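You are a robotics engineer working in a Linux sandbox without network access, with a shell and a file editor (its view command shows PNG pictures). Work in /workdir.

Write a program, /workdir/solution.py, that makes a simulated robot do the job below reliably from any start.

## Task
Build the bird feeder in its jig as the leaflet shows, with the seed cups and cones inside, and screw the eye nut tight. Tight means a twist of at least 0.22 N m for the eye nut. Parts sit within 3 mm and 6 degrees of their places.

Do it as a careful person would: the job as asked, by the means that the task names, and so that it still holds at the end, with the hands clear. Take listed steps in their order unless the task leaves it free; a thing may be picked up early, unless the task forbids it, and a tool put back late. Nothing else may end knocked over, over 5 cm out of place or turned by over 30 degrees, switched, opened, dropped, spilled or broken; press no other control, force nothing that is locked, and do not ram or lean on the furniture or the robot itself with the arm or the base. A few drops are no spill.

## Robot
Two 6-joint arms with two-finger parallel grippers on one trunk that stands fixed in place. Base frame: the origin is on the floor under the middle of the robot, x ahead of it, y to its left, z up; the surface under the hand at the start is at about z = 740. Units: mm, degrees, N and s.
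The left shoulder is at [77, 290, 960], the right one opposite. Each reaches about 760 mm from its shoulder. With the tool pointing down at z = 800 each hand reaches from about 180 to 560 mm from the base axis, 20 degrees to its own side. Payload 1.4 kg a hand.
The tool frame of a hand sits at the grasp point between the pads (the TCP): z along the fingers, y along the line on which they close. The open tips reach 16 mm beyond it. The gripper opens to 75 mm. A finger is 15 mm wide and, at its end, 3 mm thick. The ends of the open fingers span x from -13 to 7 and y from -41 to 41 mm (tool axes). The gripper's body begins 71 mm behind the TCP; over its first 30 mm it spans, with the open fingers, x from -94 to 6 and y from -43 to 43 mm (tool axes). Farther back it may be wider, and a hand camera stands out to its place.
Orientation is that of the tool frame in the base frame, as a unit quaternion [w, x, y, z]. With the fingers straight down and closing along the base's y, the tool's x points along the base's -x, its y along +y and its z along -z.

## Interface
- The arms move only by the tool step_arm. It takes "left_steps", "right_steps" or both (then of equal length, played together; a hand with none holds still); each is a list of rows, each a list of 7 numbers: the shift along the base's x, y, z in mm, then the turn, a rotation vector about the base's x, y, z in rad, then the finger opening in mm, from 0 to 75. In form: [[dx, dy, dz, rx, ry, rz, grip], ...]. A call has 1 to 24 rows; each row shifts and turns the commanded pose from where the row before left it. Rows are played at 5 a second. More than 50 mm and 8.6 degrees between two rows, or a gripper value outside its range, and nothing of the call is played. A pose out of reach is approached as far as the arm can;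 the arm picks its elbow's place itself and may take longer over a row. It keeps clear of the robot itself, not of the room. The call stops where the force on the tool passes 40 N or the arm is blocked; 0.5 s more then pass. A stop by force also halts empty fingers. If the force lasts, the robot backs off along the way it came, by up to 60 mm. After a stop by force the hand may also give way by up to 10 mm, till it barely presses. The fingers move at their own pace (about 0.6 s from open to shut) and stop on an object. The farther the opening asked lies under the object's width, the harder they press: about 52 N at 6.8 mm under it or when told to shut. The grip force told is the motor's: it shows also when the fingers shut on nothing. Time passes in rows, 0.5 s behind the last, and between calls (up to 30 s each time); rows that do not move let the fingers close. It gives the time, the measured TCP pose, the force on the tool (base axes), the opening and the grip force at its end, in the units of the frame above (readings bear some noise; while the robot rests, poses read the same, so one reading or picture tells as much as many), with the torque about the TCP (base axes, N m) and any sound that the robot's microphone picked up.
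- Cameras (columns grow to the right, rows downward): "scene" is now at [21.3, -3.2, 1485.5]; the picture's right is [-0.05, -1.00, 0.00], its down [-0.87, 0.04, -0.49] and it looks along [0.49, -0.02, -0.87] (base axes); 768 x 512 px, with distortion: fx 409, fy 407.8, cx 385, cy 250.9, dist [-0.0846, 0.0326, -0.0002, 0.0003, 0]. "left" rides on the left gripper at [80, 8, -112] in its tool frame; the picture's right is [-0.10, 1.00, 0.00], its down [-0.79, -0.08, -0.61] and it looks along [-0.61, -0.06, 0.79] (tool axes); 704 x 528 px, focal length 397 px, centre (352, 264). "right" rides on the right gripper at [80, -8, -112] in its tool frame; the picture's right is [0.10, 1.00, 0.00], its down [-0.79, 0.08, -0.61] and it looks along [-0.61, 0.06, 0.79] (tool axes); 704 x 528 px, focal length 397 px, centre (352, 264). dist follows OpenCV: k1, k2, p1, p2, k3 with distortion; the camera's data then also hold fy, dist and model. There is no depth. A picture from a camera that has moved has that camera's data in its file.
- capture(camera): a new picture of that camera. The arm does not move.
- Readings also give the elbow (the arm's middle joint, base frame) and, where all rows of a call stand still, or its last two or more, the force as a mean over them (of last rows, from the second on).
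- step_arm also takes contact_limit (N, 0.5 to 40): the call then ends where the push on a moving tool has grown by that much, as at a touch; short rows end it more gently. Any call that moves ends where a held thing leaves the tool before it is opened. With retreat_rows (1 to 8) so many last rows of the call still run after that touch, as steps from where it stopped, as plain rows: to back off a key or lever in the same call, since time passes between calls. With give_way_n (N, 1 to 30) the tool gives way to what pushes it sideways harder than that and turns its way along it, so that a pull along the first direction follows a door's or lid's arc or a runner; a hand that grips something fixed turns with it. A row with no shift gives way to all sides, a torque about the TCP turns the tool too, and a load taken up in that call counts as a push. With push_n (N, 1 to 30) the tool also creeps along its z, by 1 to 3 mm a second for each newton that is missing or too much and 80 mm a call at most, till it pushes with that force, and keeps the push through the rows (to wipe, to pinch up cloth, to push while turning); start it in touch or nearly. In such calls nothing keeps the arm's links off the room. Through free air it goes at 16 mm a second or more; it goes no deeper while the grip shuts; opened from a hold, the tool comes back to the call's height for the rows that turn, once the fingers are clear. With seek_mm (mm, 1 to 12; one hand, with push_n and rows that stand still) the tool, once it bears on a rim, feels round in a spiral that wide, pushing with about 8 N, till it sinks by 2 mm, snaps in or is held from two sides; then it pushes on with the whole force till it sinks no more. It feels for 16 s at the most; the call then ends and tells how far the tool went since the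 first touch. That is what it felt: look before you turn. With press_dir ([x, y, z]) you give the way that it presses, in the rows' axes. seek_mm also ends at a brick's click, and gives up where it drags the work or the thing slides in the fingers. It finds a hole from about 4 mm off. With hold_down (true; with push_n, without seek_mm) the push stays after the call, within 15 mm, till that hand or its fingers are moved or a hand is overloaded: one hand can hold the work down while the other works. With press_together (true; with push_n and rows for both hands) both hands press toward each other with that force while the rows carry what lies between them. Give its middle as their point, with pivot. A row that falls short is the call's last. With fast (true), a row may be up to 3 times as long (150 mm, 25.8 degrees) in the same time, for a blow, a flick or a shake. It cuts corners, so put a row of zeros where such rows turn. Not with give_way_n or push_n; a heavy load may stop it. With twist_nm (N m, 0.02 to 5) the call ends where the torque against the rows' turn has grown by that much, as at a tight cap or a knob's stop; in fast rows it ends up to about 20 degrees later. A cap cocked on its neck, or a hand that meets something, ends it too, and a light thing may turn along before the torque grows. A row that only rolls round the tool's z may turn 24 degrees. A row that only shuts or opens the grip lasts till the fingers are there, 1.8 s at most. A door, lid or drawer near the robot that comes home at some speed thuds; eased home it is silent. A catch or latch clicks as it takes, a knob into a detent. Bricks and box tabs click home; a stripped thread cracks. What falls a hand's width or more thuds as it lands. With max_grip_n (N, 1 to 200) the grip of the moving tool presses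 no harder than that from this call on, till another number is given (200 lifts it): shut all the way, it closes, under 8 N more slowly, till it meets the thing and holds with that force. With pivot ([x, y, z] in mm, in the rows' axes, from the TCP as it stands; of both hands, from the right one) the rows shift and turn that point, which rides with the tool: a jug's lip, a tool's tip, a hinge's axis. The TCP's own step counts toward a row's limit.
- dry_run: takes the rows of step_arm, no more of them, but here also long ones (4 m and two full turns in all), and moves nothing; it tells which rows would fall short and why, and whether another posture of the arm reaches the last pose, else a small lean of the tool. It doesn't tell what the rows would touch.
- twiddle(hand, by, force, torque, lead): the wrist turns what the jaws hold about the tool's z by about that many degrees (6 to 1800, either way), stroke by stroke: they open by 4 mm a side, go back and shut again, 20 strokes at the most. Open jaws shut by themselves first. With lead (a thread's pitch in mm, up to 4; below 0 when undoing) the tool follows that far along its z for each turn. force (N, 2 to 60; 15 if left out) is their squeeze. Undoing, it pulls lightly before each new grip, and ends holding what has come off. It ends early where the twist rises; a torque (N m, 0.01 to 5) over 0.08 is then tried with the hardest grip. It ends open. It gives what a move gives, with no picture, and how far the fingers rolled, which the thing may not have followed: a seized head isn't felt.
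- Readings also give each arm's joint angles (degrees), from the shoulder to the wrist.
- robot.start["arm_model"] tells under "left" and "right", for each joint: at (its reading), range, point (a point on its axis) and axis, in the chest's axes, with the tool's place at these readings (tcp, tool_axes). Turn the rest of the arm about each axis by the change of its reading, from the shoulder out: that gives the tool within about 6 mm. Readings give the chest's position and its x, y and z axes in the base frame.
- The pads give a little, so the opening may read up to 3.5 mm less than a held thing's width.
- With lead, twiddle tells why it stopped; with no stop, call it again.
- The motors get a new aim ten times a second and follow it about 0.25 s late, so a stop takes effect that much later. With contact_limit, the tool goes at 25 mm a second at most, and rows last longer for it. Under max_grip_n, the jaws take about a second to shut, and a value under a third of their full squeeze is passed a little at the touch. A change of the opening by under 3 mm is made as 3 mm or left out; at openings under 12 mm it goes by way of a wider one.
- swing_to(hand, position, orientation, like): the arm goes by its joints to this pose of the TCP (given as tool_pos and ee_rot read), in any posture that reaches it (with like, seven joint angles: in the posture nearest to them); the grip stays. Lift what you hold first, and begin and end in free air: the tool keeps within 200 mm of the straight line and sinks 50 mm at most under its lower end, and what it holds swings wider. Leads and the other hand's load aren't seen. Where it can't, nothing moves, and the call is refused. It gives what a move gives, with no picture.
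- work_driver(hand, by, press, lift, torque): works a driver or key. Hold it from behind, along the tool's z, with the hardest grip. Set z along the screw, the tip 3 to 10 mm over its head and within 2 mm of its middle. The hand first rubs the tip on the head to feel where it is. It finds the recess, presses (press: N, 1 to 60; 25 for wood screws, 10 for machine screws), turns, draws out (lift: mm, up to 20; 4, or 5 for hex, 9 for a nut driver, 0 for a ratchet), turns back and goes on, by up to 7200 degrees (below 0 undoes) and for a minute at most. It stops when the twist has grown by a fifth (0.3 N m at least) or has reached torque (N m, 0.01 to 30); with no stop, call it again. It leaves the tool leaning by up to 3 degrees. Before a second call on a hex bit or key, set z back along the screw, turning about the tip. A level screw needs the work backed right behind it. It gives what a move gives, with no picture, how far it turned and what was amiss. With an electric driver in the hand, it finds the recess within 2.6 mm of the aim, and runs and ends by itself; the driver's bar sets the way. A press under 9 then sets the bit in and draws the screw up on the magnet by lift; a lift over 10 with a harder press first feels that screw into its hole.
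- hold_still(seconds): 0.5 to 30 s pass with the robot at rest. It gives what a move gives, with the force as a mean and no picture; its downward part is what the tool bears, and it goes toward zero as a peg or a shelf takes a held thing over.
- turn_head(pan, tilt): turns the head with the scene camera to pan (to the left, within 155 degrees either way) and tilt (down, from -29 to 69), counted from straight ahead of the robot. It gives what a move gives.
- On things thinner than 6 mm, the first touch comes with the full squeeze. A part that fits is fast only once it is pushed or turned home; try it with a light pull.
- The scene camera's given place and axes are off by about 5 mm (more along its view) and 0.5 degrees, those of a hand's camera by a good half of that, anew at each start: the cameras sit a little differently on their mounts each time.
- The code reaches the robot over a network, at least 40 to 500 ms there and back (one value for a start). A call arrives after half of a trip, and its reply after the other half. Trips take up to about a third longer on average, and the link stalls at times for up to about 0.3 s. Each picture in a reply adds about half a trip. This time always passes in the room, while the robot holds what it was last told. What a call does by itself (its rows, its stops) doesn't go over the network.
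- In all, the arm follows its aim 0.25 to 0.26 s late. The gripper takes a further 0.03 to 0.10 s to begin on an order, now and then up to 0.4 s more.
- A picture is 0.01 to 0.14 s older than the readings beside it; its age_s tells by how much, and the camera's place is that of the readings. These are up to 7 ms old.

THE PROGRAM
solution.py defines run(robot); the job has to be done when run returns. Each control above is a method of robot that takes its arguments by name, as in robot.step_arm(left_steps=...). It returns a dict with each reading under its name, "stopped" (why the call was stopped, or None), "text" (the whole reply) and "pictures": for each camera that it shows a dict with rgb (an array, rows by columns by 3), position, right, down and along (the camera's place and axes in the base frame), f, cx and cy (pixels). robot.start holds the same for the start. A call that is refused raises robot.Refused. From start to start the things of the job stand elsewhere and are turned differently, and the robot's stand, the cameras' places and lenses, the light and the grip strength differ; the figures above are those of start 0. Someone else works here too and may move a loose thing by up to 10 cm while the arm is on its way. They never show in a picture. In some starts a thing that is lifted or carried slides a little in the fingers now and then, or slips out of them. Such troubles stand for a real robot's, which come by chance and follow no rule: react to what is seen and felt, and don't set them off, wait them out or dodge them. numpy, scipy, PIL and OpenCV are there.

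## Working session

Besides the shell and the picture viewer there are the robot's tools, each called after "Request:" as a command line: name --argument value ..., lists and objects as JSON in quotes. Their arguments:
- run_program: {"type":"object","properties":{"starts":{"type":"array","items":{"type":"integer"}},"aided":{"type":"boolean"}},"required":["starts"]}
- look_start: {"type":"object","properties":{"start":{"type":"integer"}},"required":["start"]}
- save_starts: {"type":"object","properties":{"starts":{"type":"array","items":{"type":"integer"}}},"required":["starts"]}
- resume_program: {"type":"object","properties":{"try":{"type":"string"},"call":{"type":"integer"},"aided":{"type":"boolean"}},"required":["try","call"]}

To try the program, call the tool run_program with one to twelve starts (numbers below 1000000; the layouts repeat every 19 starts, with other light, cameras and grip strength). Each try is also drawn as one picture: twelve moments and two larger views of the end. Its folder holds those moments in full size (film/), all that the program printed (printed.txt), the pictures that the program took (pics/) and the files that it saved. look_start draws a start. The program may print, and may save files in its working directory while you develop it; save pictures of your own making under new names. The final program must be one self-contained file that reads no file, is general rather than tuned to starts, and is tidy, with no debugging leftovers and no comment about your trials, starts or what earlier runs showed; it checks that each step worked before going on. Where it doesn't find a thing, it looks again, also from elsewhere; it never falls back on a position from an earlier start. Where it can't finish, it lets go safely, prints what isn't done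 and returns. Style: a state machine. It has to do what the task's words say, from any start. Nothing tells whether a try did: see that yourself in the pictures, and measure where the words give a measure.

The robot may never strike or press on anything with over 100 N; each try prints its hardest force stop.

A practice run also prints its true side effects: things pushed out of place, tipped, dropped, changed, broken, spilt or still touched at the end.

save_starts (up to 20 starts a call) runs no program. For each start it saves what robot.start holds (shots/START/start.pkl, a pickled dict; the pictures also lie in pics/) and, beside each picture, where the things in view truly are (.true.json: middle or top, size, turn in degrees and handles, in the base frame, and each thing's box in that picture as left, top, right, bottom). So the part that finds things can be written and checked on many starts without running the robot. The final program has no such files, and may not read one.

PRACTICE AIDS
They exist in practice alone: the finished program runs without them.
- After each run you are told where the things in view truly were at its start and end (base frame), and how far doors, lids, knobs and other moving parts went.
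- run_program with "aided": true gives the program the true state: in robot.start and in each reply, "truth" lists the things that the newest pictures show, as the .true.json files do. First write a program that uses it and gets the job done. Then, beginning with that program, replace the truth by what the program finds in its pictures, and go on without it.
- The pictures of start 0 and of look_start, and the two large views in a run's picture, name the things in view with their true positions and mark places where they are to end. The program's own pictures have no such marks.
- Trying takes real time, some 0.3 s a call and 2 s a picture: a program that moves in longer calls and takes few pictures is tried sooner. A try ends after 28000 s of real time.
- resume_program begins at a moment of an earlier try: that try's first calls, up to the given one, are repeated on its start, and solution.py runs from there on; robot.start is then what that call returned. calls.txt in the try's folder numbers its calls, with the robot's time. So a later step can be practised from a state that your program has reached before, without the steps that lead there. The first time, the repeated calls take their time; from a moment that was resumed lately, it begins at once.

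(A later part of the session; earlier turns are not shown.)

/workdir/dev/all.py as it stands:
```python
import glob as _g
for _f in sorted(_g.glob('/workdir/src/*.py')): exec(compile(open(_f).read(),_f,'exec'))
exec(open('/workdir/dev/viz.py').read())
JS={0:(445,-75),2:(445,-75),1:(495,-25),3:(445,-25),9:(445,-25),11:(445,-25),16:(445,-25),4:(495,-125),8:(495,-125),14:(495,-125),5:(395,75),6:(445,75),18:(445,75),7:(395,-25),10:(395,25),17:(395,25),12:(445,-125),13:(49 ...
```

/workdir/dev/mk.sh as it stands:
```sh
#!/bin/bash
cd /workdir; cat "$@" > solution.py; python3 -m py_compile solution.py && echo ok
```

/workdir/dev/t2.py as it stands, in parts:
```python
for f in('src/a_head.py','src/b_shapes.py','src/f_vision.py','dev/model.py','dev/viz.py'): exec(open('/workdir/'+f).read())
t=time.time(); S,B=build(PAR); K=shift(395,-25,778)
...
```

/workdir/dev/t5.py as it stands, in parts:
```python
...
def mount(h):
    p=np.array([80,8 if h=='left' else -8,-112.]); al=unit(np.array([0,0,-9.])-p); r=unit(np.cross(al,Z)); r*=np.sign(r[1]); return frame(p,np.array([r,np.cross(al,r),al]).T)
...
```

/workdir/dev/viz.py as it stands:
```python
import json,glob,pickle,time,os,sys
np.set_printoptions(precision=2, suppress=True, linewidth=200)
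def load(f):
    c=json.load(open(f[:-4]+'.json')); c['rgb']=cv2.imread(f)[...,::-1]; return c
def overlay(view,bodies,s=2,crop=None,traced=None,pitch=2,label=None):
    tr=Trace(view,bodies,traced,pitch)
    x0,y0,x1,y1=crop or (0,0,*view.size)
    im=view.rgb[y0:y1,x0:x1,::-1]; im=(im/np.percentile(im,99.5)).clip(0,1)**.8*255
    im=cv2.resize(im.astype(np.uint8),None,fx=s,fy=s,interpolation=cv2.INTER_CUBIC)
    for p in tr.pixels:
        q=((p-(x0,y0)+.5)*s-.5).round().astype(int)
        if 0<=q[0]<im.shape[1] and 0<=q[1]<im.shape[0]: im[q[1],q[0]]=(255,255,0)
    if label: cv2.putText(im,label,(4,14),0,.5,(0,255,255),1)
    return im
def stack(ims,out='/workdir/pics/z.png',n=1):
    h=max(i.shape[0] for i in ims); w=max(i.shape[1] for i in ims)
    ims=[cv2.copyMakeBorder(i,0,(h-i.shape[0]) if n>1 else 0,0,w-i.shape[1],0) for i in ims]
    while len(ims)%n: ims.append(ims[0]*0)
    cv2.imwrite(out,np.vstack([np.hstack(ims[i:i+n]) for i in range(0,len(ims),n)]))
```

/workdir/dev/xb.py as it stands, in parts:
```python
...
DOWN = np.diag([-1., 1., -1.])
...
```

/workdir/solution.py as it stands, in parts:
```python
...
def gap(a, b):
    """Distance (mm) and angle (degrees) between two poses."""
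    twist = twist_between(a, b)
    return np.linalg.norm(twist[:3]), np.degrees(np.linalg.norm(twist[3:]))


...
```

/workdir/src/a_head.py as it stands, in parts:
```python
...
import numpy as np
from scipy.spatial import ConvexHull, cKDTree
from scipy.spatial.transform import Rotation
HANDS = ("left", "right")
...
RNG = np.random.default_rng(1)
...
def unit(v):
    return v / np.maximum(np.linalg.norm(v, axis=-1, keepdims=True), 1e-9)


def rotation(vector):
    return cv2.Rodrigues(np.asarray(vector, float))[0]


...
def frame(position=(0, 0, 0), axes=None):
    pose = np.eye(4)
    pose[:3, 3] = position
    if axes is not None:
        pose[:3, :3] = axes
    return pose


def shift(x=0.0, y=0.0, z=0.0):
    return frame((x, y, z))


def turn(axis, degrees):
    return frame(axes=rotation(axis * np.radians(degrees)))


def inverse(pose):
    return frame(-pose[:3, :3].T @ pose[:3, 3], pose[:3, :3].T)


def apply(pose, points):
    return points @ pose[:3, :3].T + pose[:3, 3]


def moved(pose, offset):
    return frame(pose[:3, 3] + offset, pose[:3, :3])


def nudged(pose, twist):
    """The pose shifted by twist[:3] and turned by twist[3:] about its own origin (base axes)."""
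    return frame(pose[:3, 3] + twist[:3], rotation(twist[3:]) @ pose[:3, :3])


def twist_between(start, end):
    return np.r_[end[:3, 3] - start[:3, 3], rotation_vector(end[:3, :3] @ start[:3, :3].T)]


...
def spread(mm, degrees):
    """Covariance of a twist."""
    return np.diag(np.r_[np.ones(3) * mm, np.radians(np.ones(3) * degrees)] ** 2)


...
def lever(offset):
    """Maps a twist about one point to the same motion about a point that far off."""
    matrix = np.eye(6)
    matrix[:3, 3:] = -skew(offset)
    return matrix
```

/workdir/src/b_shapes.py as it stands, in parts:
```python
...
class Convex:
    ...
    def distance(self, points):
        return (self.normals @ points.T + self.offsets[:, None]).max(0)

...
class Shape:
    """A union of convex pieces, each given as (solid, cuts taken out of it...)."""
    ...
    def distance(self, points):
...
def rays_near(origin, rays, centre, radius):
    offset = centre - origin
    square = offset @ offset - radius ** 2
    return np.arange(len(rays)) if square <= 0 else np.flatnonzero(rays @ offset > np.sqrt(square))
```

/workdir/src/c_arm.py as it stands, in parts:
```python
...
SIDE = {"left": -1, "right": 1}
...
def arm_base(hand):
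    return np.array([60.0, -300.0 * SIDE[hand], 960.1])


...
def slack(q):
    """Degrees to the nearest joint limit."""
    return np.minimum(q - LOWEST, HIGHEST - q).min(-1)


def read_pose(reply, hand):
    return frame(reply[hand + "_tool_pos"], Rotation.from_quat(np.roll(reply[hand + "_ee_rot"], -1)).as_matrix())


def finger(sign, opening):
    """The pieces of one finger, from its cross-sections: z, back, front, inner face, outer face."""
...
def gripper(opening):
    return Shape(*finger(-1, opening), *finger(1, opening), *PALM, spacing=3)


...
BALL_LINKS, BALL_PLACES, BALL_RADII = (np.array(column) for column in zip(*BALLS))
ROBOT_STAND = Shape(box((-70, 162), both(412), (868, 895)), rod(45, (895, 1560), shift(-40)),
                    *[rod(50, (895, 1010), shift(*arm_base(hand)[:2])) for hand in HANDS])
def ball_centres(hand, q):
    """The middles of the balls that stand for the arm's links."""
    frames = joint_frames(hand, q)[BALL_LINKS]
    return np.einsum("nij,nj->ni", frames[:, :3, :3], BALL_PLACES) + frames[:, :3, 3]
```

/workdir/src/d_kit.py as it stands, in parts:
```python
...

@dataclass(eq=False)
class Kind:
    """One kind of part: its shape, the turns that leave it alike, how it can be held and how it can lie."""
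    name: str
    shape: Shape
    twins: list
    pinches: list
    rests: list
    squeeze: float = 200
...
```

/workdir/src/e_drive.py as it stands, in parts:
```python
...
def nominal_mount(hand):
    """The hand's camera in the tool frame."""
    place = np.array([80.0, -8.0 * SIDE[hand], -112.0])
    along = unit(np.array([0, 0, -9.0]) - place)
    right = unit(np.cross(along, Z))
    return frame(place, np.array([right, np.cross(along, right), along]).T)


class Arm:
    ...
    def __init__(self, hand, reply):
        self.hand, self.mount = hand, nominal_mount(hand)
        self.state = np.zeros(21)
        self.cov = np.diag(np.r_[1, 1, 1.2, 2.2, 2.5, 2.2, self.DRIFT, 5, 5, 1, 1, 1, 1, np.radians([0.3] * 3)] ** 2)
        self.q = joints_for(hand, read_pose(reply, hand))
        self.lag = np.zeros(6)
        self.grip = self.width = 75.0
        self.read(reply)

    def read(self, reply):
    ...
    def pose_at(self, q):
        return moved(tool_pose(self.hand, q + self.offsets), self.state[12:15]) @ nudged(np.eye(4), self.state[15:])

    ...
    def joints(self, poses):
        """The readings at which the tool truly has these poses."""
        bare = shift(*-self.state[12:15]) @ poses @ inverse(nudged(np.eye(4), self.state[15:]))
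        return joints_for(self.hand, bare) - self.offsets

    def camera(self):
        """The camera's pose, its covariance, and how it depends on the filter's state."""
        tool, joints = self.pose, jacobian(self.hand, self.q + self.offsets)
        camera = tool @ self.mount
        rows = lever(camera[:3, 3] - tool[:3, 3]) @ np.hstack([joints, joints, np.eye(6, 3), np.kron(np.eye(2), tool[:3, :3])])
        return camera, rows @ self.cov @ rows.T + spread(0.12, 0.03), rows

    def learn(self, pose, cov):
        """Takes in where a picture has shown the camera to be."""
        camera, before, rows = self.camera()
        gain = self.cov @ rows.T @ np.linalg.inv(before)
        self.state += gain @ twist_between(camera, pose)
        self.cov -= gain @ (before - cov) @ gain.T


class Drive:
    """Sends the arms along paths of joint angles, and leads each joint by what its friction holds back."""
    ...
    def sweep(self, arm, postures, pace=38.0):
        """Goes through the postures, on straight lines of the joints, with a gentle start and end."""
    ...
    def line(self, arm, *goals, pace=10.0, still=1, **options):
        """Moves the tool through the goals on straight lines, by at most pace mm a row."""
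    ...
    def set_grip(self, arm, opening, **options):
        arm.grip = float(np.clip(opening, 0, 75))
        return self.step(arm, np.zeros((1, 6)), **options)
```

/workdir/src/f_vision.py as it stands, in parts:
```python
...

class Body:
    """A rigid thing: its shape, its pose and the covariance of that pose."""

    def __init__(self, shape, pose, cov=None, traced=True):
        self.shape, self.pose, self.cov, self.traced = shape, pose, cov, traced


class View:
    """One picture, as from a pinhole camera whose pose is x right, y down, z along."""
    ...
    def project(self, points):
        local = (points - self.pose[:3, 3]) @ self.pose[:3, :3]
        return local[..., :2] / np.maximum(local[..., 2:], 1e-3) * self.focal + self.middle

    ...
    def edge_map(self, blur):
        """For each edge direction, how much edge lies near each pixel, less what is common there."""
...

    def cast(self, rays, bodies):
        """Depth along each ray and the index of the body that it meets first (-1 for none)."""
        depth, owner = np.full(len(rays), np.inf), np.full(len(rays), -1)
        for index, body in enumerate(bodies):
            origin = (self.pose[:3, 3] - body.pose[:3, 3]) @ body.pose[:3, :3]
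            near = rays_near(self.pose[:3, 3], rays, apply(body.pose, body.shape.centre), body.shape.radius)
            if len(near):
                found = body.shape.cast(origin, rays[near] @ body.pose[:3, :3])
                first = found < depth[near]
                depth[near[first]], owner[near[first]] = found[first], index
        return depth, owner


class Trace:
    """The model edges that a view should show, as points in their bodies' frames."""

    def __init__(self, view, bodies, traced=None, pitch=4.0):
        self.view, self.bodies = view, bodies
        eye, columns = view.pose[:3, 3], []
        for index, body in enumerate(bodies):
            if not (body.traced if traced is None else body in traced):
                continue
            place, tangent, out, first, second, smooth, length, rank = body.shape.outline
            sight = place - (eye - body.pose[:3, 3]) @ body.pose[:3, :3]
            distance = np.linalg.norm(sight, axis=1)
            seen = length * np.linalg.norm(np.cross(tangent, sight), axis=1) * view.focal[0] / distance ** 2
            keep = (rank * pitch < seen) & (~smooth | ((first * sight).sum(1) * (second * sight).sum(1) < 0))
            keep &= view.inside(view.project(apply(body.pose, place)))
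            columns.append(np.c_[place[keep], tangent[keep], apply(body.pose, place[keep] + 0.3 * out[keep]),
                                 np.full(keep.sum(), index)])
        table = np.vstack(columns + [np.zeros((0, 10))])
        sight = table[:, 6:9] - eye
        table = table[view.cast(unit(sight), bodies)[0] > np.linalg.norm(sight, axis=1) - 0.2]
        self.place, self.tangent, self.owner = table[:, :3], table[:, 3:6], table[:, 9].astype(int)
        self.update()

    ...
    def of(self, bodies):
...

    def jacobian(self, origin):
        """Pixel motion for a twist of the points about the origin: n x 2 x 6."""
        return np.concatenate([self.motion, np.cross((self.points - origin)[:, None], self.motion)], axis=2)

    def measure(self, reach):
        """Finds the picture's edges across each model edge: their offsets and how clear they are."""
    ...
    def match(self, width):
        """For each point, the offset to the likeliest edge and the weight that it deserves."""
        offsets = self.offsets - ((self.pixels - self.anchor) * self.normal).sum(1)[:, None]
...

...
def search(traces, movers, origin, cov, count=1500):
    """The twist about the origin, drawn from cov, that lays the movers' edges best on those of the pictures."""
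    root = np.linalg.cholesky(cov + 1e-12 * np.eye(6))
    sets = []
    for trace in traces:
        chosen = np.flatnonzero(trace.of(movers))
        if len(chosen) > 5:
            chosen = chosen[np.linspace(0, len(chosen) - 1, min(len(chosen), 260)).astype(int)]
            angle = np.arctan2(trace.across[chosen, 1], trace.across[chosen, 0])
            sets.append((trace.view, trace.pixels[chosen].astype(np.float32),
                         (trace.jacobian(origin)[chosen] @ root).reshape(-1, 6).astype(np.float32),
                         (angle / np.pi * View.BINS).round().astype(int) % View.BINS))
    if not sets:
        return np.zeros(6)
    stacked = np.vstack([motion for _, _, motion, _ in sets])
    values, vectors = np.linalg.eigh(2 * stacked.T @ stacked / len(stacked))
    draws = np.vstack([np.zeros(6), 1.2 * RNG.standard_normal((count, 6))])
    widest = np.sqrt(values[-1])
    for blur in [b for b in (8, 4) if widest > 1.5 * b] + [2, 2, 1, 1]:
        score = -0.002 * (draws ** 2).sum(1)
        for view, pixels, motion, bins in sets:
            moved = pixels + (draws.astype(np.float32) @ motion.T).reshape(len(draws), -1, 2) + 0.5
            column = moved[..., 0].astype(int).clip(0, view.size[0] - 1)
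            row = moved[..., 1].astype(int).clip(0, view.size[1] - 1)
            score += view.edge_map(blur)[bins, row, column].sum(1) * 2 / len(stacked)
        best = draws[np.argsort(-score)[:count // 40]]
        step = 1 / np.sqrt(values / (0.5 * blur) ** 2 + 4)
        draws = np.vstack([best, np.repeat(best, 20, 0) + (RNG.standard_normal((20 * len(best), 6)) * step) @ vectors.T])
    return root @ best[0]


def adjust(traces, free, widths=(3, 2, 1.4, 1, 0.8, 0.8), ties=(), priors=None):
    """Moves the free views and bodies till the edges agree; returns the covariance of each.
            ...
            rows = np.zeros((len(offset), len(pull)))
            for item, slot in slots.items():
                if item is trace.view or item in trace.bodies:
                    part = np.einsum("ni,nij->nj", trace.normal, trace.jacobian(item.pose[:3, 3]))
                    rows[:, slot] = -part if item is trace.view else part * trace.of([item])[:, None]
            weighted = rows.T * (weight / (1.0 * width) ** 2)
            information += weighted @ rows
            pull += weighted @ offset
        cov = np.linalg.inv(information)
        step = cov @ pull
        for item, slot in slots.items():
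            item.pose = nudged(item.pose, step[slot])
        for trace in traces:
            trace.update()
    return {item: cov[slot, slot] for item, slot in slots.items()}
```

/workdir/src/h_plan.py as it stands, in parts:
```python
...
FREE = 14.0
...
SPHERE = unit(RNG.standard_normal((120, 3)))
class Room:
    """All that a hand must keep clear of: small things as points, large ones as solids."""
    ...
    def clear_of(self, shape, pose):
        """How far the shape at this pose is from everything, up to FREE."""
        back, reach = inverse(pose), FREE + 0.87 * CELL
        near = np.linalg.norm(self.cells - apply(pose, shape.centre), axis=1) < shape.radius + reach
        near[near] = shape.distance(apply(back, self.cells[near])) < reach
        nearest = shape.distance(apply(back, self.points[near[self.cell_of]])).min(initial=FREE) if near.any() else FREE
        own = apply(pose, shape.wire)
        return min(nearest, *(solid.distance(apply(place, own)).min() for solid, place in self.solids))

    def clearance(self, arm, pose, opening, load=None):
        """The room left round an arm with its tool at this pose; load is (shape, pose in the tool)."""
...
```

View /workdir/pics/z.png

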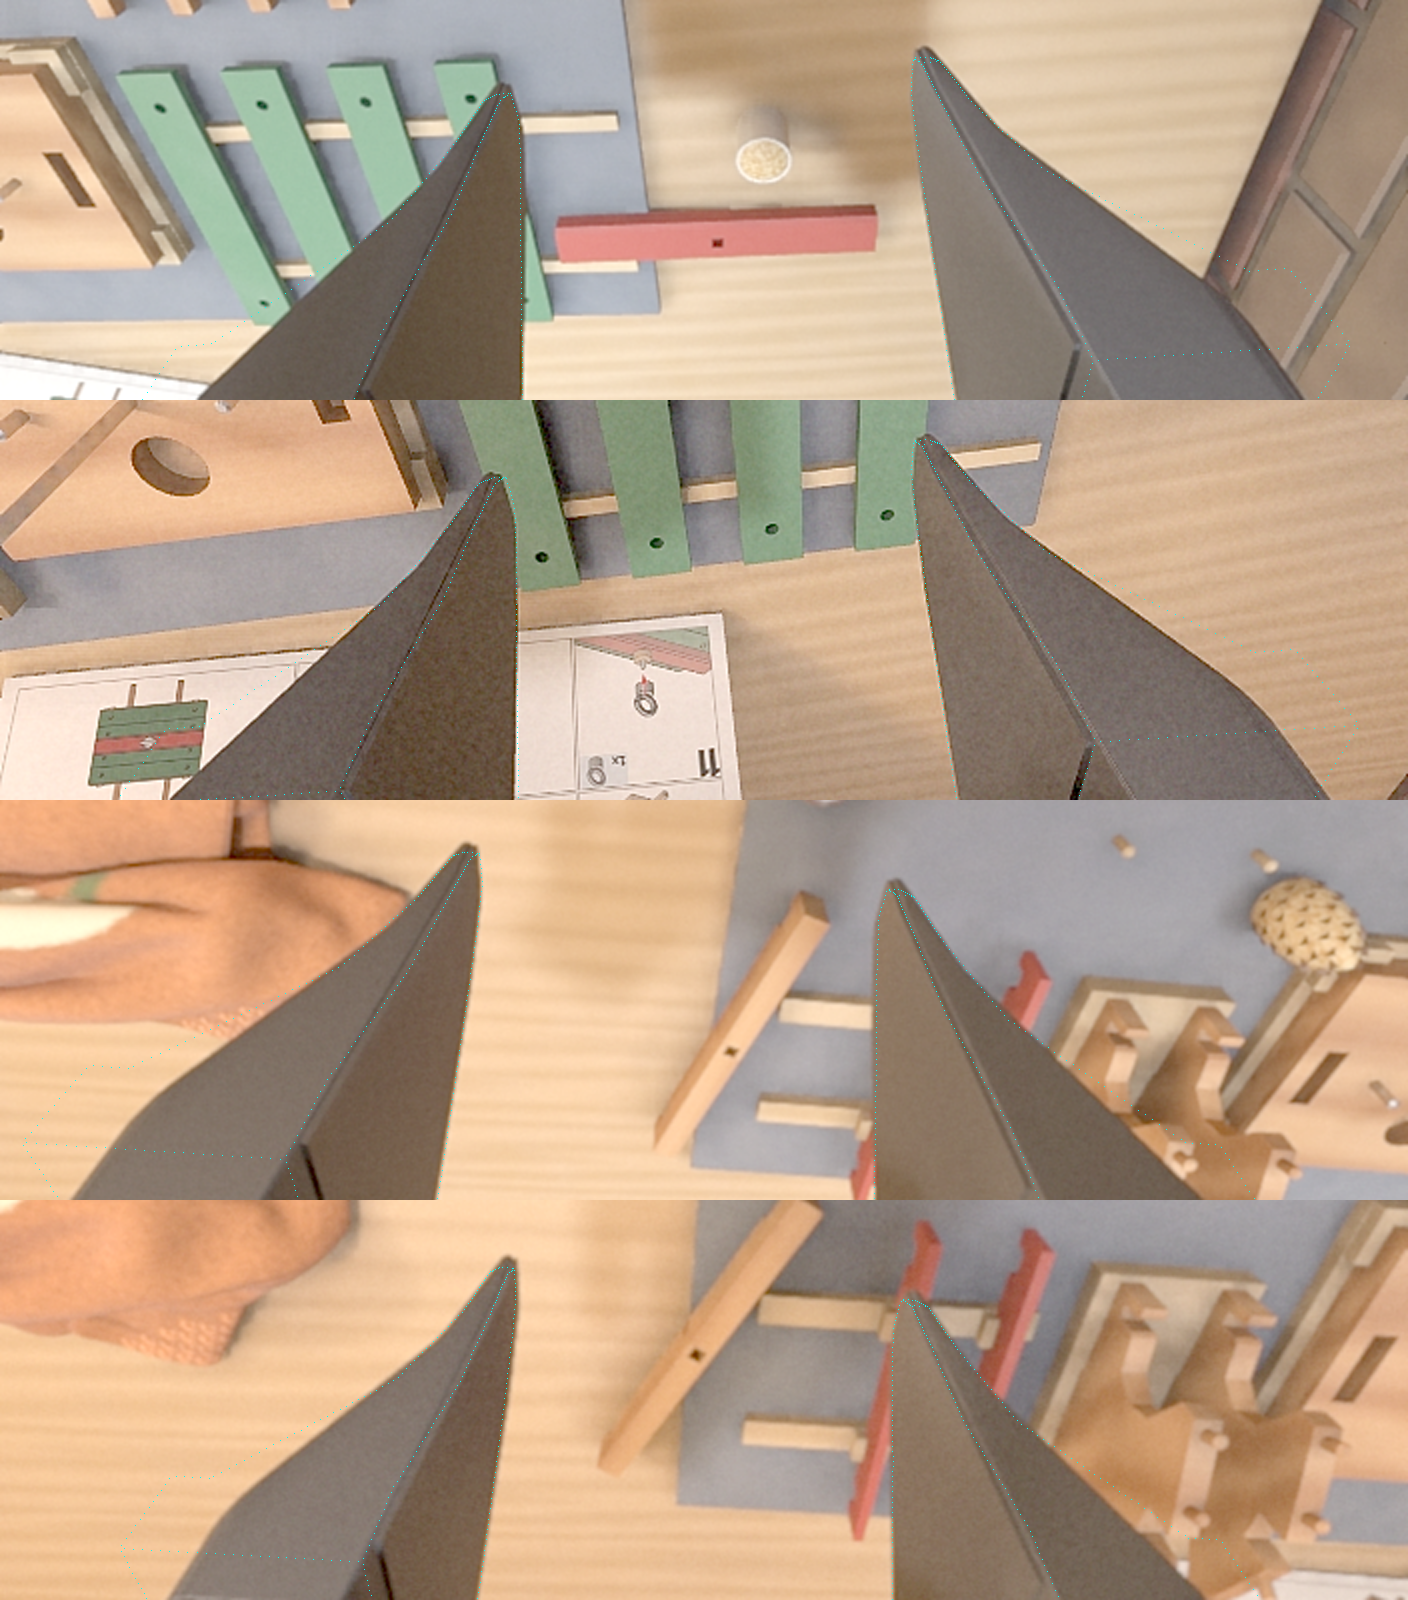

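```bash
cd /workdir && python3 - <<'EOF'
s=open('src/f_vision.py').read()
old=s[s.index("        for trace in traces:\n            offset, weight = trace.match(width)"):s.index("        cov = np.linalg.inv(information)")]
new='''        for trace in traces:
            offset, weight = trace.match(width)
            rows, across = np.zeros((len(offset), len(pull))), np.einsum("ni,nij->nj", trace.normal, trace.motion)
            for item, slot in slots.items():
                chosen, sign = (slice(None), -1) if item is trace.view else (trace.of([item]), 1)
                rows[chosen, slot] = sign * np.c_[across[chosen], np.cross(trace.points[chosen] - item.pose[:3, 3], across[chosen])]
            weighted = rows.T * (weight / width ** 2)
            information += weighted @ rows
            pull += weighted @ offset
'''
s=s.replace(old,new)
s=s.replace('''class Body:
    """A rigid thing: its shape, its pose and the covariance of that pose."""

    def __init__(self, shape, pose, cov=None, traced=True):
        self.shape, self.pose, self.cov, self.traced = shape, pose, cov, traced
''','''@dataclass(eq=False)
class Body:
    """A rigid thing: its shape, its pose, the covariance of that pose, and whether its edges are looked for."""
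    shape: Shape
    pose: np.ndarray
    cov: np.ndarray = None
    traced: bool = True
''')
open('src/f_vision.py','w').write(s)
EOF
cat > src/g_world.py <<'EOF'


# ---------------------------------------------------------------- what is known of the table

@dataclass(eq=False)
class Part(Body):
    """A part of the kit, with how deep it sits in its rack, its seat once it is in, and the arm that holds it."""
    kind: Kind = None
    travel: float = 0.0
    seat: Seat = None
    holder: Arm = None
    in_hand: np.ndarray = None
    play: np.ndarray = None


@lru_cache(None)
def fingers(opening):
    return Shape(*finger(-1, opening), *finger(1, opening), spacing=1)


def turned_cov(pose, cov):
    axes = np.kron(np.eye(2), pose[:3, :3])
    return axes @ cov @ axes.T


class World:
    """The jig, the parts and the robot's surroundings, kept up to date by looking."""

    def __init__(self, robot, drive):
        self.robot, self.drive = robot, drive
        self.kit, self.fixtures, self.solids, self.parts = None, [], [], []

    def set_kit(self, kit):
        self.kit = kit
        self.fixtures = [Body(BASE, kit), Body(JIG_AND_RACKS, kit)]
        self.solids = [Body(MAT, kit), Body(TABLE, kit, traced=False), Body(LEAFLET, kit, traced=False),
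                       Body(ROBOT_STAND, np.eye(4), traced=False)]
        self.parts = [Part(kind.shape, kit @ pose, spread(0.5, 0.3), kind=kind, travel=travel) for kind, pose, travel in RACKED]

    def capture(self, camera):
        return View(self.robot.capture(camera=camera)["pictures"][camera])

    def carry_along(self):
        for part in self.parts:
            if part.holder:
                part.pose = part.holder.pose @ part.in_hand

    def bodies(self):
        """All that shows in a picture or hides something in it."""
        self.carry_along()
        grippers = [Body(gripper(round(arm.width)), arm.pose, traced=False) for arm in self.drive.arms]
        return self.fixtures + [self.solids[0], self.solids[3]] + self.parts + grippers

    def room(self, arm=None, without=()):
        """What the arm must keep clear of; with no arm named, all but the arms."""
        self.carry_along()
        bodies = self.fixtures + [part for part in self.parts if part not in without and part.holder in (None, arm and self.drive.other(arm))]
        if arm is None:
            return Room(bodies, self.solids)
        other = self.drive.other(arm)
        return Room(bodies, self.solids, arm_skin(other, other.pose, other.width))

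    def find_kit(self, view):
        """Finds the jig and its racks in the scene camera's picture; returns whether it did."""
        height = TABLE_HEIGHT - TABLE_TOP
        self.set_kit(shift(450, 0, height))
        trace = Trace(view, self.fixtures + self.solids[:1] + self.parts, pitch=8)
        points = apply(inverse(self.kit), trace.points[::len(trace.points) // 300 + 1])
        bins = trace.bins()[::len(trace.points) // 300 + 1]
        places = np.array(list(itertools.product(range(280, 640, 7), range(-260, 260, 7), [height])), np.float32)
        guesses = []
        for yaw in range(-15, 16, 3):
            scores = view.edge_scores(places[:, None] + apply(turn(Z, yaw), points).astype(np.float32), bins, 2)
            guesses.append((scores.max(), shift(*places[scores.argmax()]) @ turn(Z, yaw)))
        self.set_kit(max(guesses, key=lambda guess: guess[0])[1])
        view.cov = spread(8, 1.5)
        bodies = self.fixtures + self.solids[:1] + self.parts
        support, _ = self.locate(view, bodies).support()
        kit = view.told @ inverse(view.pose) @ self.kit
        sight = kit[:3, 3] - view.told[:3, 3]
        kit = shift(*view.told[:3, 3] + sight * (height - view.told[2, 3]) / sight[2]) @ turn(Z, np.degrees(np.arctan2(kit[1, 0], kit[0, 0])))
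        view.pose = kit @ inverse(self.kit) @ view.pose
        self.set_kit(kit)
        return support > 0.2

    @staticmethod
    def locate(view, bodies, traced=None):
        """Moves the view till the picture fits the bodies."""
        priors, trace = {view: view.pose}, Trace(view, bodies, traced)
        view.pose = nudged(view.pose, -search([trace], bodies, view.pose[:3, 3], view.cov))
        adjust([Trace(view, bodies, traced)], [view], priors=priors)
        trace = Trace(view, bodies, traced)
        adjust([trace], [view], (1.4, 1, 0.8), priors=priors)
        return trace

    def calibrate_mount(self, arm):
        """Finds how the hand's camera sits, from its view of the fingers at several openings."""
        body, views = Body(None, np.eye(4), spread(2.8, 0.25)), []
        for opening in (75, 40, 14):
            self.drive.set_grip(arm, opening)
            views.append((self.capture(arm.hand), fingers(round(arm.width, 1))))
        self.drive.set_grip(arm, 75)
        arm.mount = fit_mount(views, nominal_mount(arm.hand))

    def look(self, arms, *focus):
        """Takes a picture with each of these hands' cameras, and corrects from them the arms and the parts in focus.

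        Returns for each part how well the pictures bear it out.
        """
        bodies, views, priors, ties = self.bodies(), {}, {}, []
        landmarks = [body for body in bodies if body.traced and body not in focus and not getattr(body, "holder", None)]
        for arm in arms:
            view = views[arm] = self.capture(arm.hand)
            view.pose, view.cov, _ = arm.camera()
            priors[view] = view.pose
            trace = Trace(view, bodies, landmarks)
            if len(trace.owner) > 60:
                view.pose = nudged(view.pose, -search([trace], landmarks, view.pose[:3, 3], 1.5 * view.cov, 600))
                adjust([Trace(view, bodies, landmarks)], [view], (2, 1.4, 1), priors=priors)
        for part in focus:
            if part.holder:
                view, relative = views[part.holder], inverse(part.holder.mount) @ part.in_hand
                part.pose, part.cov, doubt = view.pose @ relative, None, turned_cov(part.holder.pose, part.play)
                ties.append((view, part, relative, doubt))
            else:
                priors[part] = part.pose
                doubt = part.cov + (0 if len(trace.owner) > 60 else lever(part.pose[:3, 3] - view.pose[:3, 3]) @ view.cov @ lever(part.pose[:3, 3] - view.pose[:3, 3]).T)
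            traces = [Trace(view, bodies, [part], 2) for view in views.values()]
            part.pose = nudged(part.pose, search(traces, [part], part.pose[:3, 3], doubt))
        for widths in ((2, 1.4, 1), (1.2, 1, 0.8, 0.8)):
            traces = [Trace(view, bodies, traced, pitch) for view in views.values() for traced, pitch in ((landmarks, 4), (focus, 2))]
            covs = adjust(traces, [*views.values(), *focus], widths, ties, priors)
        for arm, view in views.items():
            arm.learn(view.pose, covs[view])
        supports = []
        for part in focus:
            shares, counts = np.array([trace.support([part]) for trace in traces]).T
            supports.append(shares @ counts / max(counts.sum(), 20))
            part.cov = covs[part] + spread(0.3, 0.2)
            if part.holder:
                part.in_hand = part.holder.mount @ inverse(views[part.holder].pose) @ part.pose
        self.last = views, traces
        return supports


def fit_mount(views, mount):
    """The camera's pose in the tool frame that fits these pairs of view and fingers."""
    tool, traces = Body(None, np.eye(4), spread(2.8, 0.25)), []
    for view, shape in views:
        view.pose, tool.shape = mount, shape
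        traces.append(Trace(view, [tool], pitch=2))
    tool.pose = nudged(tool.pose, search(traces, [tool], np.zeros(3), tool.cov))
    adjust(traces, [tool], priors={tool: np.eye(4)})
    return inverse(tool.pose) @ mount
EOF
python3 - <<'EOF'
s=open('/workdir/src/g_world.py').read()
s=s.replace("body, views = Body(None, np.eye(4), spread(2.8, 0.25)), []","views = []")
open('/workdir/src/g_world.py','w').write(s)
s=open('/workdir/src/f_vision.py').read()
s=s.replace('''    def cast(self, rays, bodies):''','''    def edge_scores(self, points, bins, blur):
        """For each set of edge points, how much edge of their directions lies there."""
        return self.edge_at(self.project(points), bins, blur).mean(-1)

    def edge_at(self, pixels, bins, blur):
        column, row = ((pixels[..., k] + 0.5).astype(int).clip(0, self.size[k] - 1) for k in (0, 1))
        return self.edge_map(blur)[bins, row, column]

    def cast(self, rays, bodies):''')
s=s.replace('''    def jacobian(self, origin):''','''    def bins(self):
        return (np.arctan2(self.across[:, 1], self.across[:, 0]) / np.pi * View.BINS).round().astype(int) % View.BINS

    def jacobian(self, origin):''')
s=s.replace('''            angle = np.arctan2(trace.across[chosen, 1], trace.across[chosen, 0])
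''','')
s=s.replace('''                         (trace.jacobian(origin)[chosen] @ root).reshape(-1, 6).astype(np.float32),
                         (angle / np.pi * View.BINS).round().astype(int) % View.BINS))''','''                         (trace.jacobian(origin)[chosen] @ root).reshape(-1, 6).astype(np.float32), trace.bins()[chosen]))''')
s=s.replace('''            moved = pixels + (draws.astype(np.float32) @ motion.T).reshape(len(draws), -1, 2) + 0.5
            column = moved[..., 0].astype(int).clip(0, view.size[0] - 1)
            row = moved[..., 1].astype(int).clip(0, view.size[1] - 1)
            score += view.edge_map(blur)[bins, row, column].sum(1) * 2 / len(stacked)
''','''            tried = pixels + (draws.astype(np.float32) @ motion.T).reshape(len(draws), -1, 2)
            score += view.edge_at(tried, bins, blur).sum(1) * 2 / len(stacked)
''')
open('/workdir/src/f_vision.py','w').write(s)
EOF
cat >> src/h_plan.py <<'EOF'


def arm_skin(arm, pose, opening):
    """Points that stand a little out from the arm with its tool at this pose."""
    centres = ball_centres(arm.hand, arm.joints(pose) + arm.offsets)
    balls = centres[:, None] + SPHERE * (BALL_RADII[:, None, None] + 15)
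    hand = apply(pose, gripper(round(opening)).skin)
    return [balls.reshape(-1, 3), hand, (hand[::12, None] + 15 * SPHERE[:12]).reshape(-1, 3)]


def passable(room, arm, start, end, opening, load):
    """Whether the arm keeps clear on the straight line between two postures."""
    count = int((abs(end - start) @ (9, 9, 7, 5, 4, 2.5)) / 22) + 2
    shares = np.linspace(0, 1, count)
    ends = [min(room.clearance(arm, arm.pose_at(q), opening, load) - 2, FREE - 4) for q in (start, end)]
    need = np.minimum(np.minimum(ends[0] + 3 * np.arange(count), ends[1] + 3 * np.arange(count)[::-1]), FREE - 4)
    order = np.argsort((np.arange(count) * 0.618 + 0.5) % 1)
    return all(room.clearance(arm, arm.pose_at(start + shares[k] * (end - start)), opening, load) >= need[k] for k in order)


def route(room, arm, goal, opening, load=None):
    """Postures that lead the arm from where it is to the goal posture without touching anything, or None."""
    nodes = [arm.q, goal]

    def raised(q, height):
        pose = arm.pose_at(q)
        home = unit((arm_base(arm.hand) - pose[:3, 3]) * (1, 1, 0))
        return [arm.joints(moved(pose, height * (Z + share * home))) for share in (0, 0.8)] + [q - (0, height / 8, 0, 0, 0, 0)]

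    known = {}
    for heights, strays in (((), 0), ((40, 90, 160), 6), ((25, 220), 30)):
        fresh = [q for end in nodes[:2] for height in heights for q in raised(end, height)]
        fresh += [nodes[0] + RNG.random(6) * (goal - nodes[0]) + RNG.normal((0, -18, -10, 0, 0, 0), (10, 12, 15, 15, 12, 25))
                  for _ in range(strays)]
        nodes += [q for q in fresh if room.clearance(arm, arm.pose_at(q), opening, load) >= FREE]
        table = np.array(nodes)
        lengths = np.linalg.norm((table[:, None] - table) * (1, 1, 1, 0.6, 0.6, 0.5), axis=2) + 6
        for _ in range(120):
            for pair, good in known.items():
                lengths[pair] = lengths[pair[::-1]] = lengths[pair] if good else np.inf
            before = dijkstra(lengths, indices=1, return_predecessors=True)[1]
            if before[0] < 0:
                break
            path = [0]
            while path[-1] != 1:
                path.append(before[path[-1]])
            for pair in zip(path, path[1:]):
                if pair not in known:
                    known[pair] = passable(room, arm, nodes[pair[0]], nodes[pair[1]], opening, load)
                if not known[pair]:
                    break
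            else:
                return [nodes[k] for k in path[1:]]
    return None


def viewpoints(arm, target, distances=(190, 240), rises=(15, 30, 45, 60, 80)):
    """Tool poses within reach from which the hand's camera sees the target above the fingers, and their sight lines."""
    place = arm.mount[:3, 3]
    aim = frame(place, rotation(np.radians(-19) * Y))
    poses = np.array([shift(*target) @ turn(Z, azimuth) @ turn(Y, 90 + rise) @ turn(Z, roll) @ shift(z=-distance) @ inverse(aim)
                      for azimuth in range(0, 360, 20) for rise in rises for roll in range(-135, 181, 45) for distance in distances])
    poses = poses[slack(arm.joints(poses)) > 4]
    return poses, unit(target - apply(poses, place) if False else target - (poses @ np.r_[place, 1])[:, :3])
EOF
python3 - <<'EOF'
s=open('/workdir/src/h_plan.py').read()
s=s.replace("unit(target - apply(poses, place) if False else target - (poses @ np.r_[place, 1])[:, :3])","unit(target - (poses @ np.r_[place, 1])[:, :3])")
open('/workdir/src/h_plan.py','w').write(s)
s=open('/workdir/src/a_head.py').read()
s=s.replace("from scipy.spatial import","from scipy.sparse.csgraph import dijkstra\nfrom scipy.spatial import")
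open('/workdir/src/a_head.py','w').write(s)
EOF
cat > dev/t12.py <<'EOF'
exec(open('/workdir/dev/all.py').read())
for s in range(19):
    st=pickle.load(open(f'shots/{s}/start.pkl','rb')); w=World(None,None); v=View(st['pictures']['scene']); t=time.time()
    ok=w.find_kit(v); tr=Trace(v,w.fixtures+w.solids[:1]+w.parts); tr.measure(3)
    print(s,ok,w.kit[:2,3]-JS[s],round(np.degrees(w.kit[1,0]),2),tr.support(),round(time.time()-t,1),[read_pose(st,h)[:3,3].round() for h in HANDS])
EOF
python3 dev/t12.py
```

```text
0 True [-7.71 -2.29] -0.22 (np.float64(0.6083387097937721), 1576) 1.1 [array([309., 129., 980.]), array([ 293., -160., 1031.])]
1 True [-5.87  1.72] 0.27 (np.float64(0.6867257416511834), 1225) 0.7 [array([ 291.,  169., 1026.]), array([ 274., -439., 1008.])]
2 True [-1.21  8.94] 0.27 (np.float64(0.662410034121526), 1303) 0.6 [array([303., 140., 980.]), array([ 305., -137.,  980.])]
3 True [6.69 3.06] -0.07 (np.float64(0.768796696019205), 1650) 0.8 [array([ 264.,  451., 1022.]), array([ 252., -469.,  978.])]
4 True [ 5.16 -3.22] -0.1 (np.float64(0.6922322616564214), 1259) 0.6 [array([279., 430., 978.]), array([ 295., -158.,  980.])]
5 True [ 6.65 -0.26] -0.45 (np.float64(0.6620407488281653), 1322) 0.6 [array([ 276.,  286., 1027.]), array([272., -30., 980.])]
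6 True [-1.4   0.59] 0.06 (np.float64(0.7004575340258878), 1264) 0.6 [array([ 317.,  239., 1013.]), array([ 302., -388.,  977.])]
7 True [2.74 0.38] 0.42 (np.float64(0.7573232302064933), 1359) 0.6 [array([340., 204., 980.]), array([ 274., -437.,  978.])]
8 True [-0.76  6.14] 0.08 (np.float64(0.7116832551196094), 1269) 0.6 [array([306., 134., 980.]), array([ 247., -477.,  978.])]
9 True [-0.77 -2.  ] 0.06 (np.float64(0.6967619331833215), 1461) 0.7 [array([308., 130., 980.]), array([ 270., -442.,  978.])]
10 True [3.64 5.63] 0.08 (np.float64(0.6758287207506344), 1272) 0.5 [array([331., 218., 980.]), array([270., -51., 980.])]
11 True [-8.18 12.32] -0.13 (np.float64(0.5098880831404742), 1446) 0.7 [array([ 254.,   99., 1025.]), array([ 297., -154.,  980.])]
12 True [-17.6   -4.49] -0.32 (np.float64(0.661453210903463), 1371) 0.6 [array([306., 130., 980.]), array([ 308., -128.,  980.])]
13 True [ 4.12 13.28] -0.4 (np.float64(0.6596178329295567), 1422) 0.7 [array([ 280.,  183., 1015.]), array([ 288., -415.,  978.])]
14 True [-0.31 -1.23] 0.03 (np.float64(0.6615852865998222), 1419) 0.7 [array([281., 430., 978.]), array([ 326., -222.,  980.])]
15 True [ 6.71 -1.35] -0.01 (np.float64(0.5501935989973458), 1325) 0.6 [array([315., 113., 980.]), array([ 301., -146.,  980.])]
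16 True [-2.74  5.17] -0.33 (np.float64(0.6963596553957686), 1473) 0.7 [array([297., 155., 980.]), array([ 279., -432.,  977.])]
17 True [-9.77  1.23] 0.16 (np.float64(0.677194683945846), 1290) 0.6 [array([339., 202., 980.]), array([ 314., -116.,  980.])]
18 True [ 4.64 -3.58] -0.1 (np.float64(0.6163187081129256), 1230) 0.6 [array([300., 314., 980.]), array([270., -41., 981.])]
```

```bash
cd /workdir && python3 - <<'EOF'
s=open('src/f_vision.py').read()
old=s[s.index("    def cast(self, rays, bodies):"):s.index("class Trace:")]
s=s.replace(old,'''
def in_sight(eye, points, bodies):
    """Which of the points none of the bodies hides from the eye."""
    depth = np.linalg.norm(points - eye, axis=1)
    rays, seen = (points - eye) / depth[:, None], np.ones(len(points), bool)
    for body in bodies:
        near = rays_near(eye, rays, apply(body.pose, body.shape.centre), body.shape.radius)
        near = near[seen[near]]
        if len(near):
            axes = body.pose[:3, :3]
            seen[near] = body.shape.cast((eye - body.pose[:3, 3]) @ axes, rays[near] @ axes) > depth[near] - 0.2
    return seen


''')
s=s.replace('''        sight = table[:, 6:9] - eye
        table = table[view.cast(unit(sight), bodies)[0] > np.linalg.norm(sight, axis=1) - 0.2]
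''','''        table = table[in_sight(eye, table[:, 6:9], bodies)]
''')
open('src/f_vision.py','w').write(s)
s=open('src/e_drive.py').read()
s=s.replace("self.DRIFT, 5, 5, 1, 1, 1, 1,","self.DRIFT, 8, 8, 1, 1, 1, 1,")
open('src/e_drive.py','w').write(s)
s=open('src/g_world.py').read()
s=s.replace('''        self.carry_along()
        grippers''','''        self.refresh()
        grippers''').replace('''    def carry_along(self):
''','''    def refresh(self):
        """Brings up to date what goes with the arms."""
        self.solids[3].pose = shift(*np.mean([arm.state[12:15] for arm in self.drive.arms], axis=0))
''').replace("self.carry_along()","self.refresh()")
s=s.replace('''    def room(self, arm=None, without=()):''','''    def room(self, arm=None, without=(), coming=()):''')
s=s.replace('''        return Room(bodies, self.solids, arm_skin(other, other.pose, other.width))''','''        return Room(bodies, self.solids, [points for pose in (other.pose, *coming) for points in arm_skin(other, pose, other.width)])''')
open('src/g_world.py','w').write(s)
EOF
cat > src/i_hands.py <<'EOF'


# ---------------------------------------------------------------- the hands' moves

class Trouble(Exception):
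    """A move could not be made, or did not end as it should."""


def aim_metric(tool, point, sizes, axes=np.eye(3)):
    """Weighs a twist of the tool by what it does at the point; sizes are the mm and degrees that may pass, along the axes."""
    weights = 1 / np.r_[sizes[:3], np.radians(sizes[3:])]
    return (weights[:, None] * np.kron(np.eye(2), axes.T)) @ lever(point - tool[:3, 3])


class Hands:
    """Moves that keep clear of what the world holds."""

    def __init__(self, drive, world):
        self.drive, self.world = drive, world

    def load(self, arm):
        return next(((part.shape, part.in_hand) for part in self.world.parts if part.holder is arm), None)

    def try_go(self, arm, pose):
        room, load, goal = self.world.room(arm), self.load(arm), arm.joints(pose)
        if room.clearance(arm, pose, arm.width, load) < 2:
            return False
        postures = route(room, arm, goal, arm.width, load)
        if postures is not None and self.drive.sweep(arm, postures)["stopped"]:
            raise Trouble("the arm was stopped on its way")
        return postures is not None

    def park(self, arm):
        pose = frame((290, -410 * SIDE[arm.hand], 1000), np.diag([-1.0, 1.0, -1.0]))
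        return gap(arm.pose, pose)[0] < 20 or self.try_go(arm, pose)

    def go(self, arm, pose, *coming):
        """Brings the tool to the pose; the other arm makes room for that and for the poses that are to come."""
        other = self.drive.other(arm)
        crowded = Room([], [], arm_skin(other, other.pose, other.width))
        if min(crowded.clearance(arm, goal, 75, self.load(arm)) for goal in (pose, *coming)) < FREE or not self.try_go(arm, pose):
            self.park(other)
            if not self.try_go(arm, pose):
                raise Trouble("no way was found for the arm")

    def watch(self, arm, points, side, ignore=(), coming=(), **span):
        """Puts the hand where its camera sees most of the points, best along the side; returns whether it is there."""
        target = points.mean(0)
        poses = np.vstack([viewpoints(arm, target, **span), arm.pose[None]])
        cameras, q = poses @ arm.mount, arm.joints(poses)
        sight = target - cameras[:, :3, 3]
        bound = (1.5 * (1 - abs(unit(sight) @ side)) ** 2 + np.linalg.norm(sight, axis=1) / 200 + np.exp(-slack(q) / 8)
                 + np.linalg.norm(q - arm.q, axis=1) / 300 + RNG.random(len(q)) * 0.1)
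        bound[-1] -= 0.4
        room = self.world.room(arm, coming=coming)
        hiders = [body for body in self.world.bodies()[:-2] if body not in ignore]
        other = self.drive.other(arm)
        hiders.append(Body(gripper(round(other.width)), coming[-1] if coming else other.pose))
        costs = np.full(len(poses), np.inf)
        for k in np.argsort(bound):
            if bound[k] > costs.min() or np.isfinite(costs).sum() > 60:
                break
            if room.clearance(arm, poses[k], arm.width) >= FREE:
                local = apply(inverse(cameras[k]), points)
                seen = in_sight(cameras[k, :3, 3], points, hiders + [Body(gripper(round(arm.width)), poses[k])])
                seen &= (abs(local[:, :2]) < local[:, 2:] * (0.85, 0.63)).all(1)
                costs[k] = bound[k] - 2 * np.log(seen.mean() + 1e-3)
        return any(k == len(poses) - 1 or self.try_go(arm, poses[k]) for k in np.argsort(costs)[:3] if costs[k] < 9)
EOF
python3 - <<'EOF'
s=open('/workdir/src/h_plan.py').read()
s=s.replace('''    poses = poses[slack(arm.joints(poses)) > 4]
    return poses, unit(target - (poses @ np.r_[place, 1])[:, :3])''','''    return poses[slack(arm.joints(poses)) > 4]''').replace(", and their sight lines.",".")
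s=s.replace("return min(nearest, *(solid.distance(apply(place, own)).min() for solid, place in self.solids))","return min([nearest] + [solid.distance(apply(place, own)).min() for solid, place in self.solids])")
old=s[s.index("    poses = np.array([shift(*target)"):s.index("    return poses[slack")]
s=s.replace(old,'''    poses = np.array([shift(*target) @ turn(Z, azimuth) for azimuth in range(0, 360, 20)])[:, None] @ np.array(
        [turn(Y, 90 + rise) @ turn(Z, roll) @ shift(z=-distance) @ inverse(aim)
         for rise in rises for roll in range(-135, 181, 45) for distance in distances])
''')
open('/workdir/src/h_plan.py','w').write(s)
EOF
cat > dev/hook.py <<'EOF'


# ---- development only
import pickle, time, traceback
np.set_printoptions(precision=2, suppress=True, linewidth=220)
LOG = {'calls': [], 'looks': []}
class Rec:
    def __init__(s, robot): s._r = robot; s.start = robot.start; s.Refused = robot.Refused; s.n = 0; s.last = robot.start
    def __getattr__(s, name):
        def f(**k):
            r = getattr(s._r, name)(**k); s.n += 1
            if 'left_tool_pos' in r: s.last = r
            LOG['calls'].append((s.n, name, k, {a: b for a, b in r.items() if a != 'pictures'}))
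            if r.get('stopped'): print('   [%d] stopped:' % s.n, r['stopped'])
            elif 'out of reach' in r.get('text', ''): print('   [%d] OUT OF REACH' % s.n)
            return r
        return f
_capture = World.capture
def capture(self, camera):
    v = _capture(self, camera); v.n = self.robot.n; v.camera = camera; return v
World.capture = capture
_look = World.look
def look(self, arms, *focus):
    before = {a: a.camera() for a in arms}; pre = [p.holder.pose @ p.in_hand if p.holder else p.pose for p in focus]; t = time.process_time()
    out = _look(self, arms, *focus); views, traces = self.last
    txt = ''
    for k, (a, v) in enumerate(views.items()):
        e = twist_between(before[a][0], v.pose); su = traces[2 * k].support()
        txt += ' %s#%d d%.1f/%.2f s%.2f(%d)' % (a.hand[0], v.n, np.linalg.norm(e[:3]), np.degrees(np.linalg.norm(e[3:])), su[0], su[1])
    for p, b, s in zip(focus, pre, out):
        txt += ' | %s %s s%.2f' % (p.kind.name, twist_between(b, p.pose) * [1, 1, 1, 57.3, 57.3, 57.3], s)
    print('   look' + txt, '%.1fs' % (time.process_time() - t))
    LOG['looks'].append(dict(views=[(v.n, v.camera, v.pose) for v in views.values()], kit=self.kit,
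        parts=[(p.kind.name, p.pose, p in focus) for p in self.parts], arms={a.hand: (a.q, a.pose, a.width, a.mount, a.state.copy()) for a in self.drive.arms},
        before={a.hand: before[a][:2] for a in arms}))
    return out
World.look = look
def dump(): pickle.dump(LOG, open('log.pkl', 'wb'))
EOF
cat > dev/x2.py <<'EOF'
def run(robot):
    try: main(Rec(robot))
    except Exception: print(traceback.format_exc())
    dump()
def main(robot):
    d=Drive(robot); w=World(robot,d); h=Hands(d,w); L,R=d.arms
    print(w.find_kit(View(robot.start['pictures']['scene'])),w.kit[:3,3])
    K=w.kit; DOWN=np.diag([-1.,1,-1])
    for a in d.arms: h.park(a)
    for a in d.arms:
        w.calibrate_mount(a); print(a.hand,'mount',twist_between(nominal_mount(a.hand),a.mount)*[1,1,1,57,57,57])
    for a in d.arms:
        s=-SIDE[a.hand]
        for p,ry,rz in(((-60,s*150,190),-10,0),((-90,s*100,150),-25,-s*40)):
            h.go(a,K@frame(p,rotation(Z*np.radians(rz))@rotation(Y*np.radians(ry))@DOWN)); w.look([a])
        h.park(a)
    for a in d.arms:
        s=-SIDE[a.hand]; o=d.other(a)
        for op,rz in((75,s*20),(20,-s*60)):
            d.set_grip(a,op)
            h.go(a,K@frame((-70,s*20,110),rotation(Z*np.radians(rz))@rotation(Y*np.radians(-15))@DOWN)); w.look([a])
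            pts=apply(a.pose,np.array([[x,y,z] for x in(-10,8) for y in(-op/2-5,op/2+5) for z in(0,18)]))
            for side in(a.pose[:3,1],a.pose[:3,0],unit(a.pose[:3,0]+a.pose[:3,1]+a.pose[:3,2])):
                if h.watch(o,pts,side,distances=(170,200),rises=(10,20,35,50)): w.look([a,o])
        h.park(o); d.set_grip(a,0)
        for ry in(0,-25,-45,15):
            T=K@frame((-55,s*78,40),rotation(Y*np.radians(ry))@DOWN)
            try: h.go(a,T)
            except Trouble as e: print(e); continue
            w.look([a]); d.line(a,moved(T,-20*Z)); w.look([a])
            r=d.line(a,moved(T,-38*Z),pace=2,contact_limit=4); print('touch',ry,(inverse(K)@a.pose)[:3,3],a.force)
            w.look([a]); print('   tips',apply(inverse(K)@a.pose,np.array([[-9,0,10],[-3,0,16],[3.5,0,16],[6,0,10.]]))[:,2])
            d.line(a,moved(T,25*Z))
        h.park(a); d.set_grip(a,75)
EOF
dev/mk.sh src/*.py dev/hook.py dev/x2.py
```

```text
ok
```

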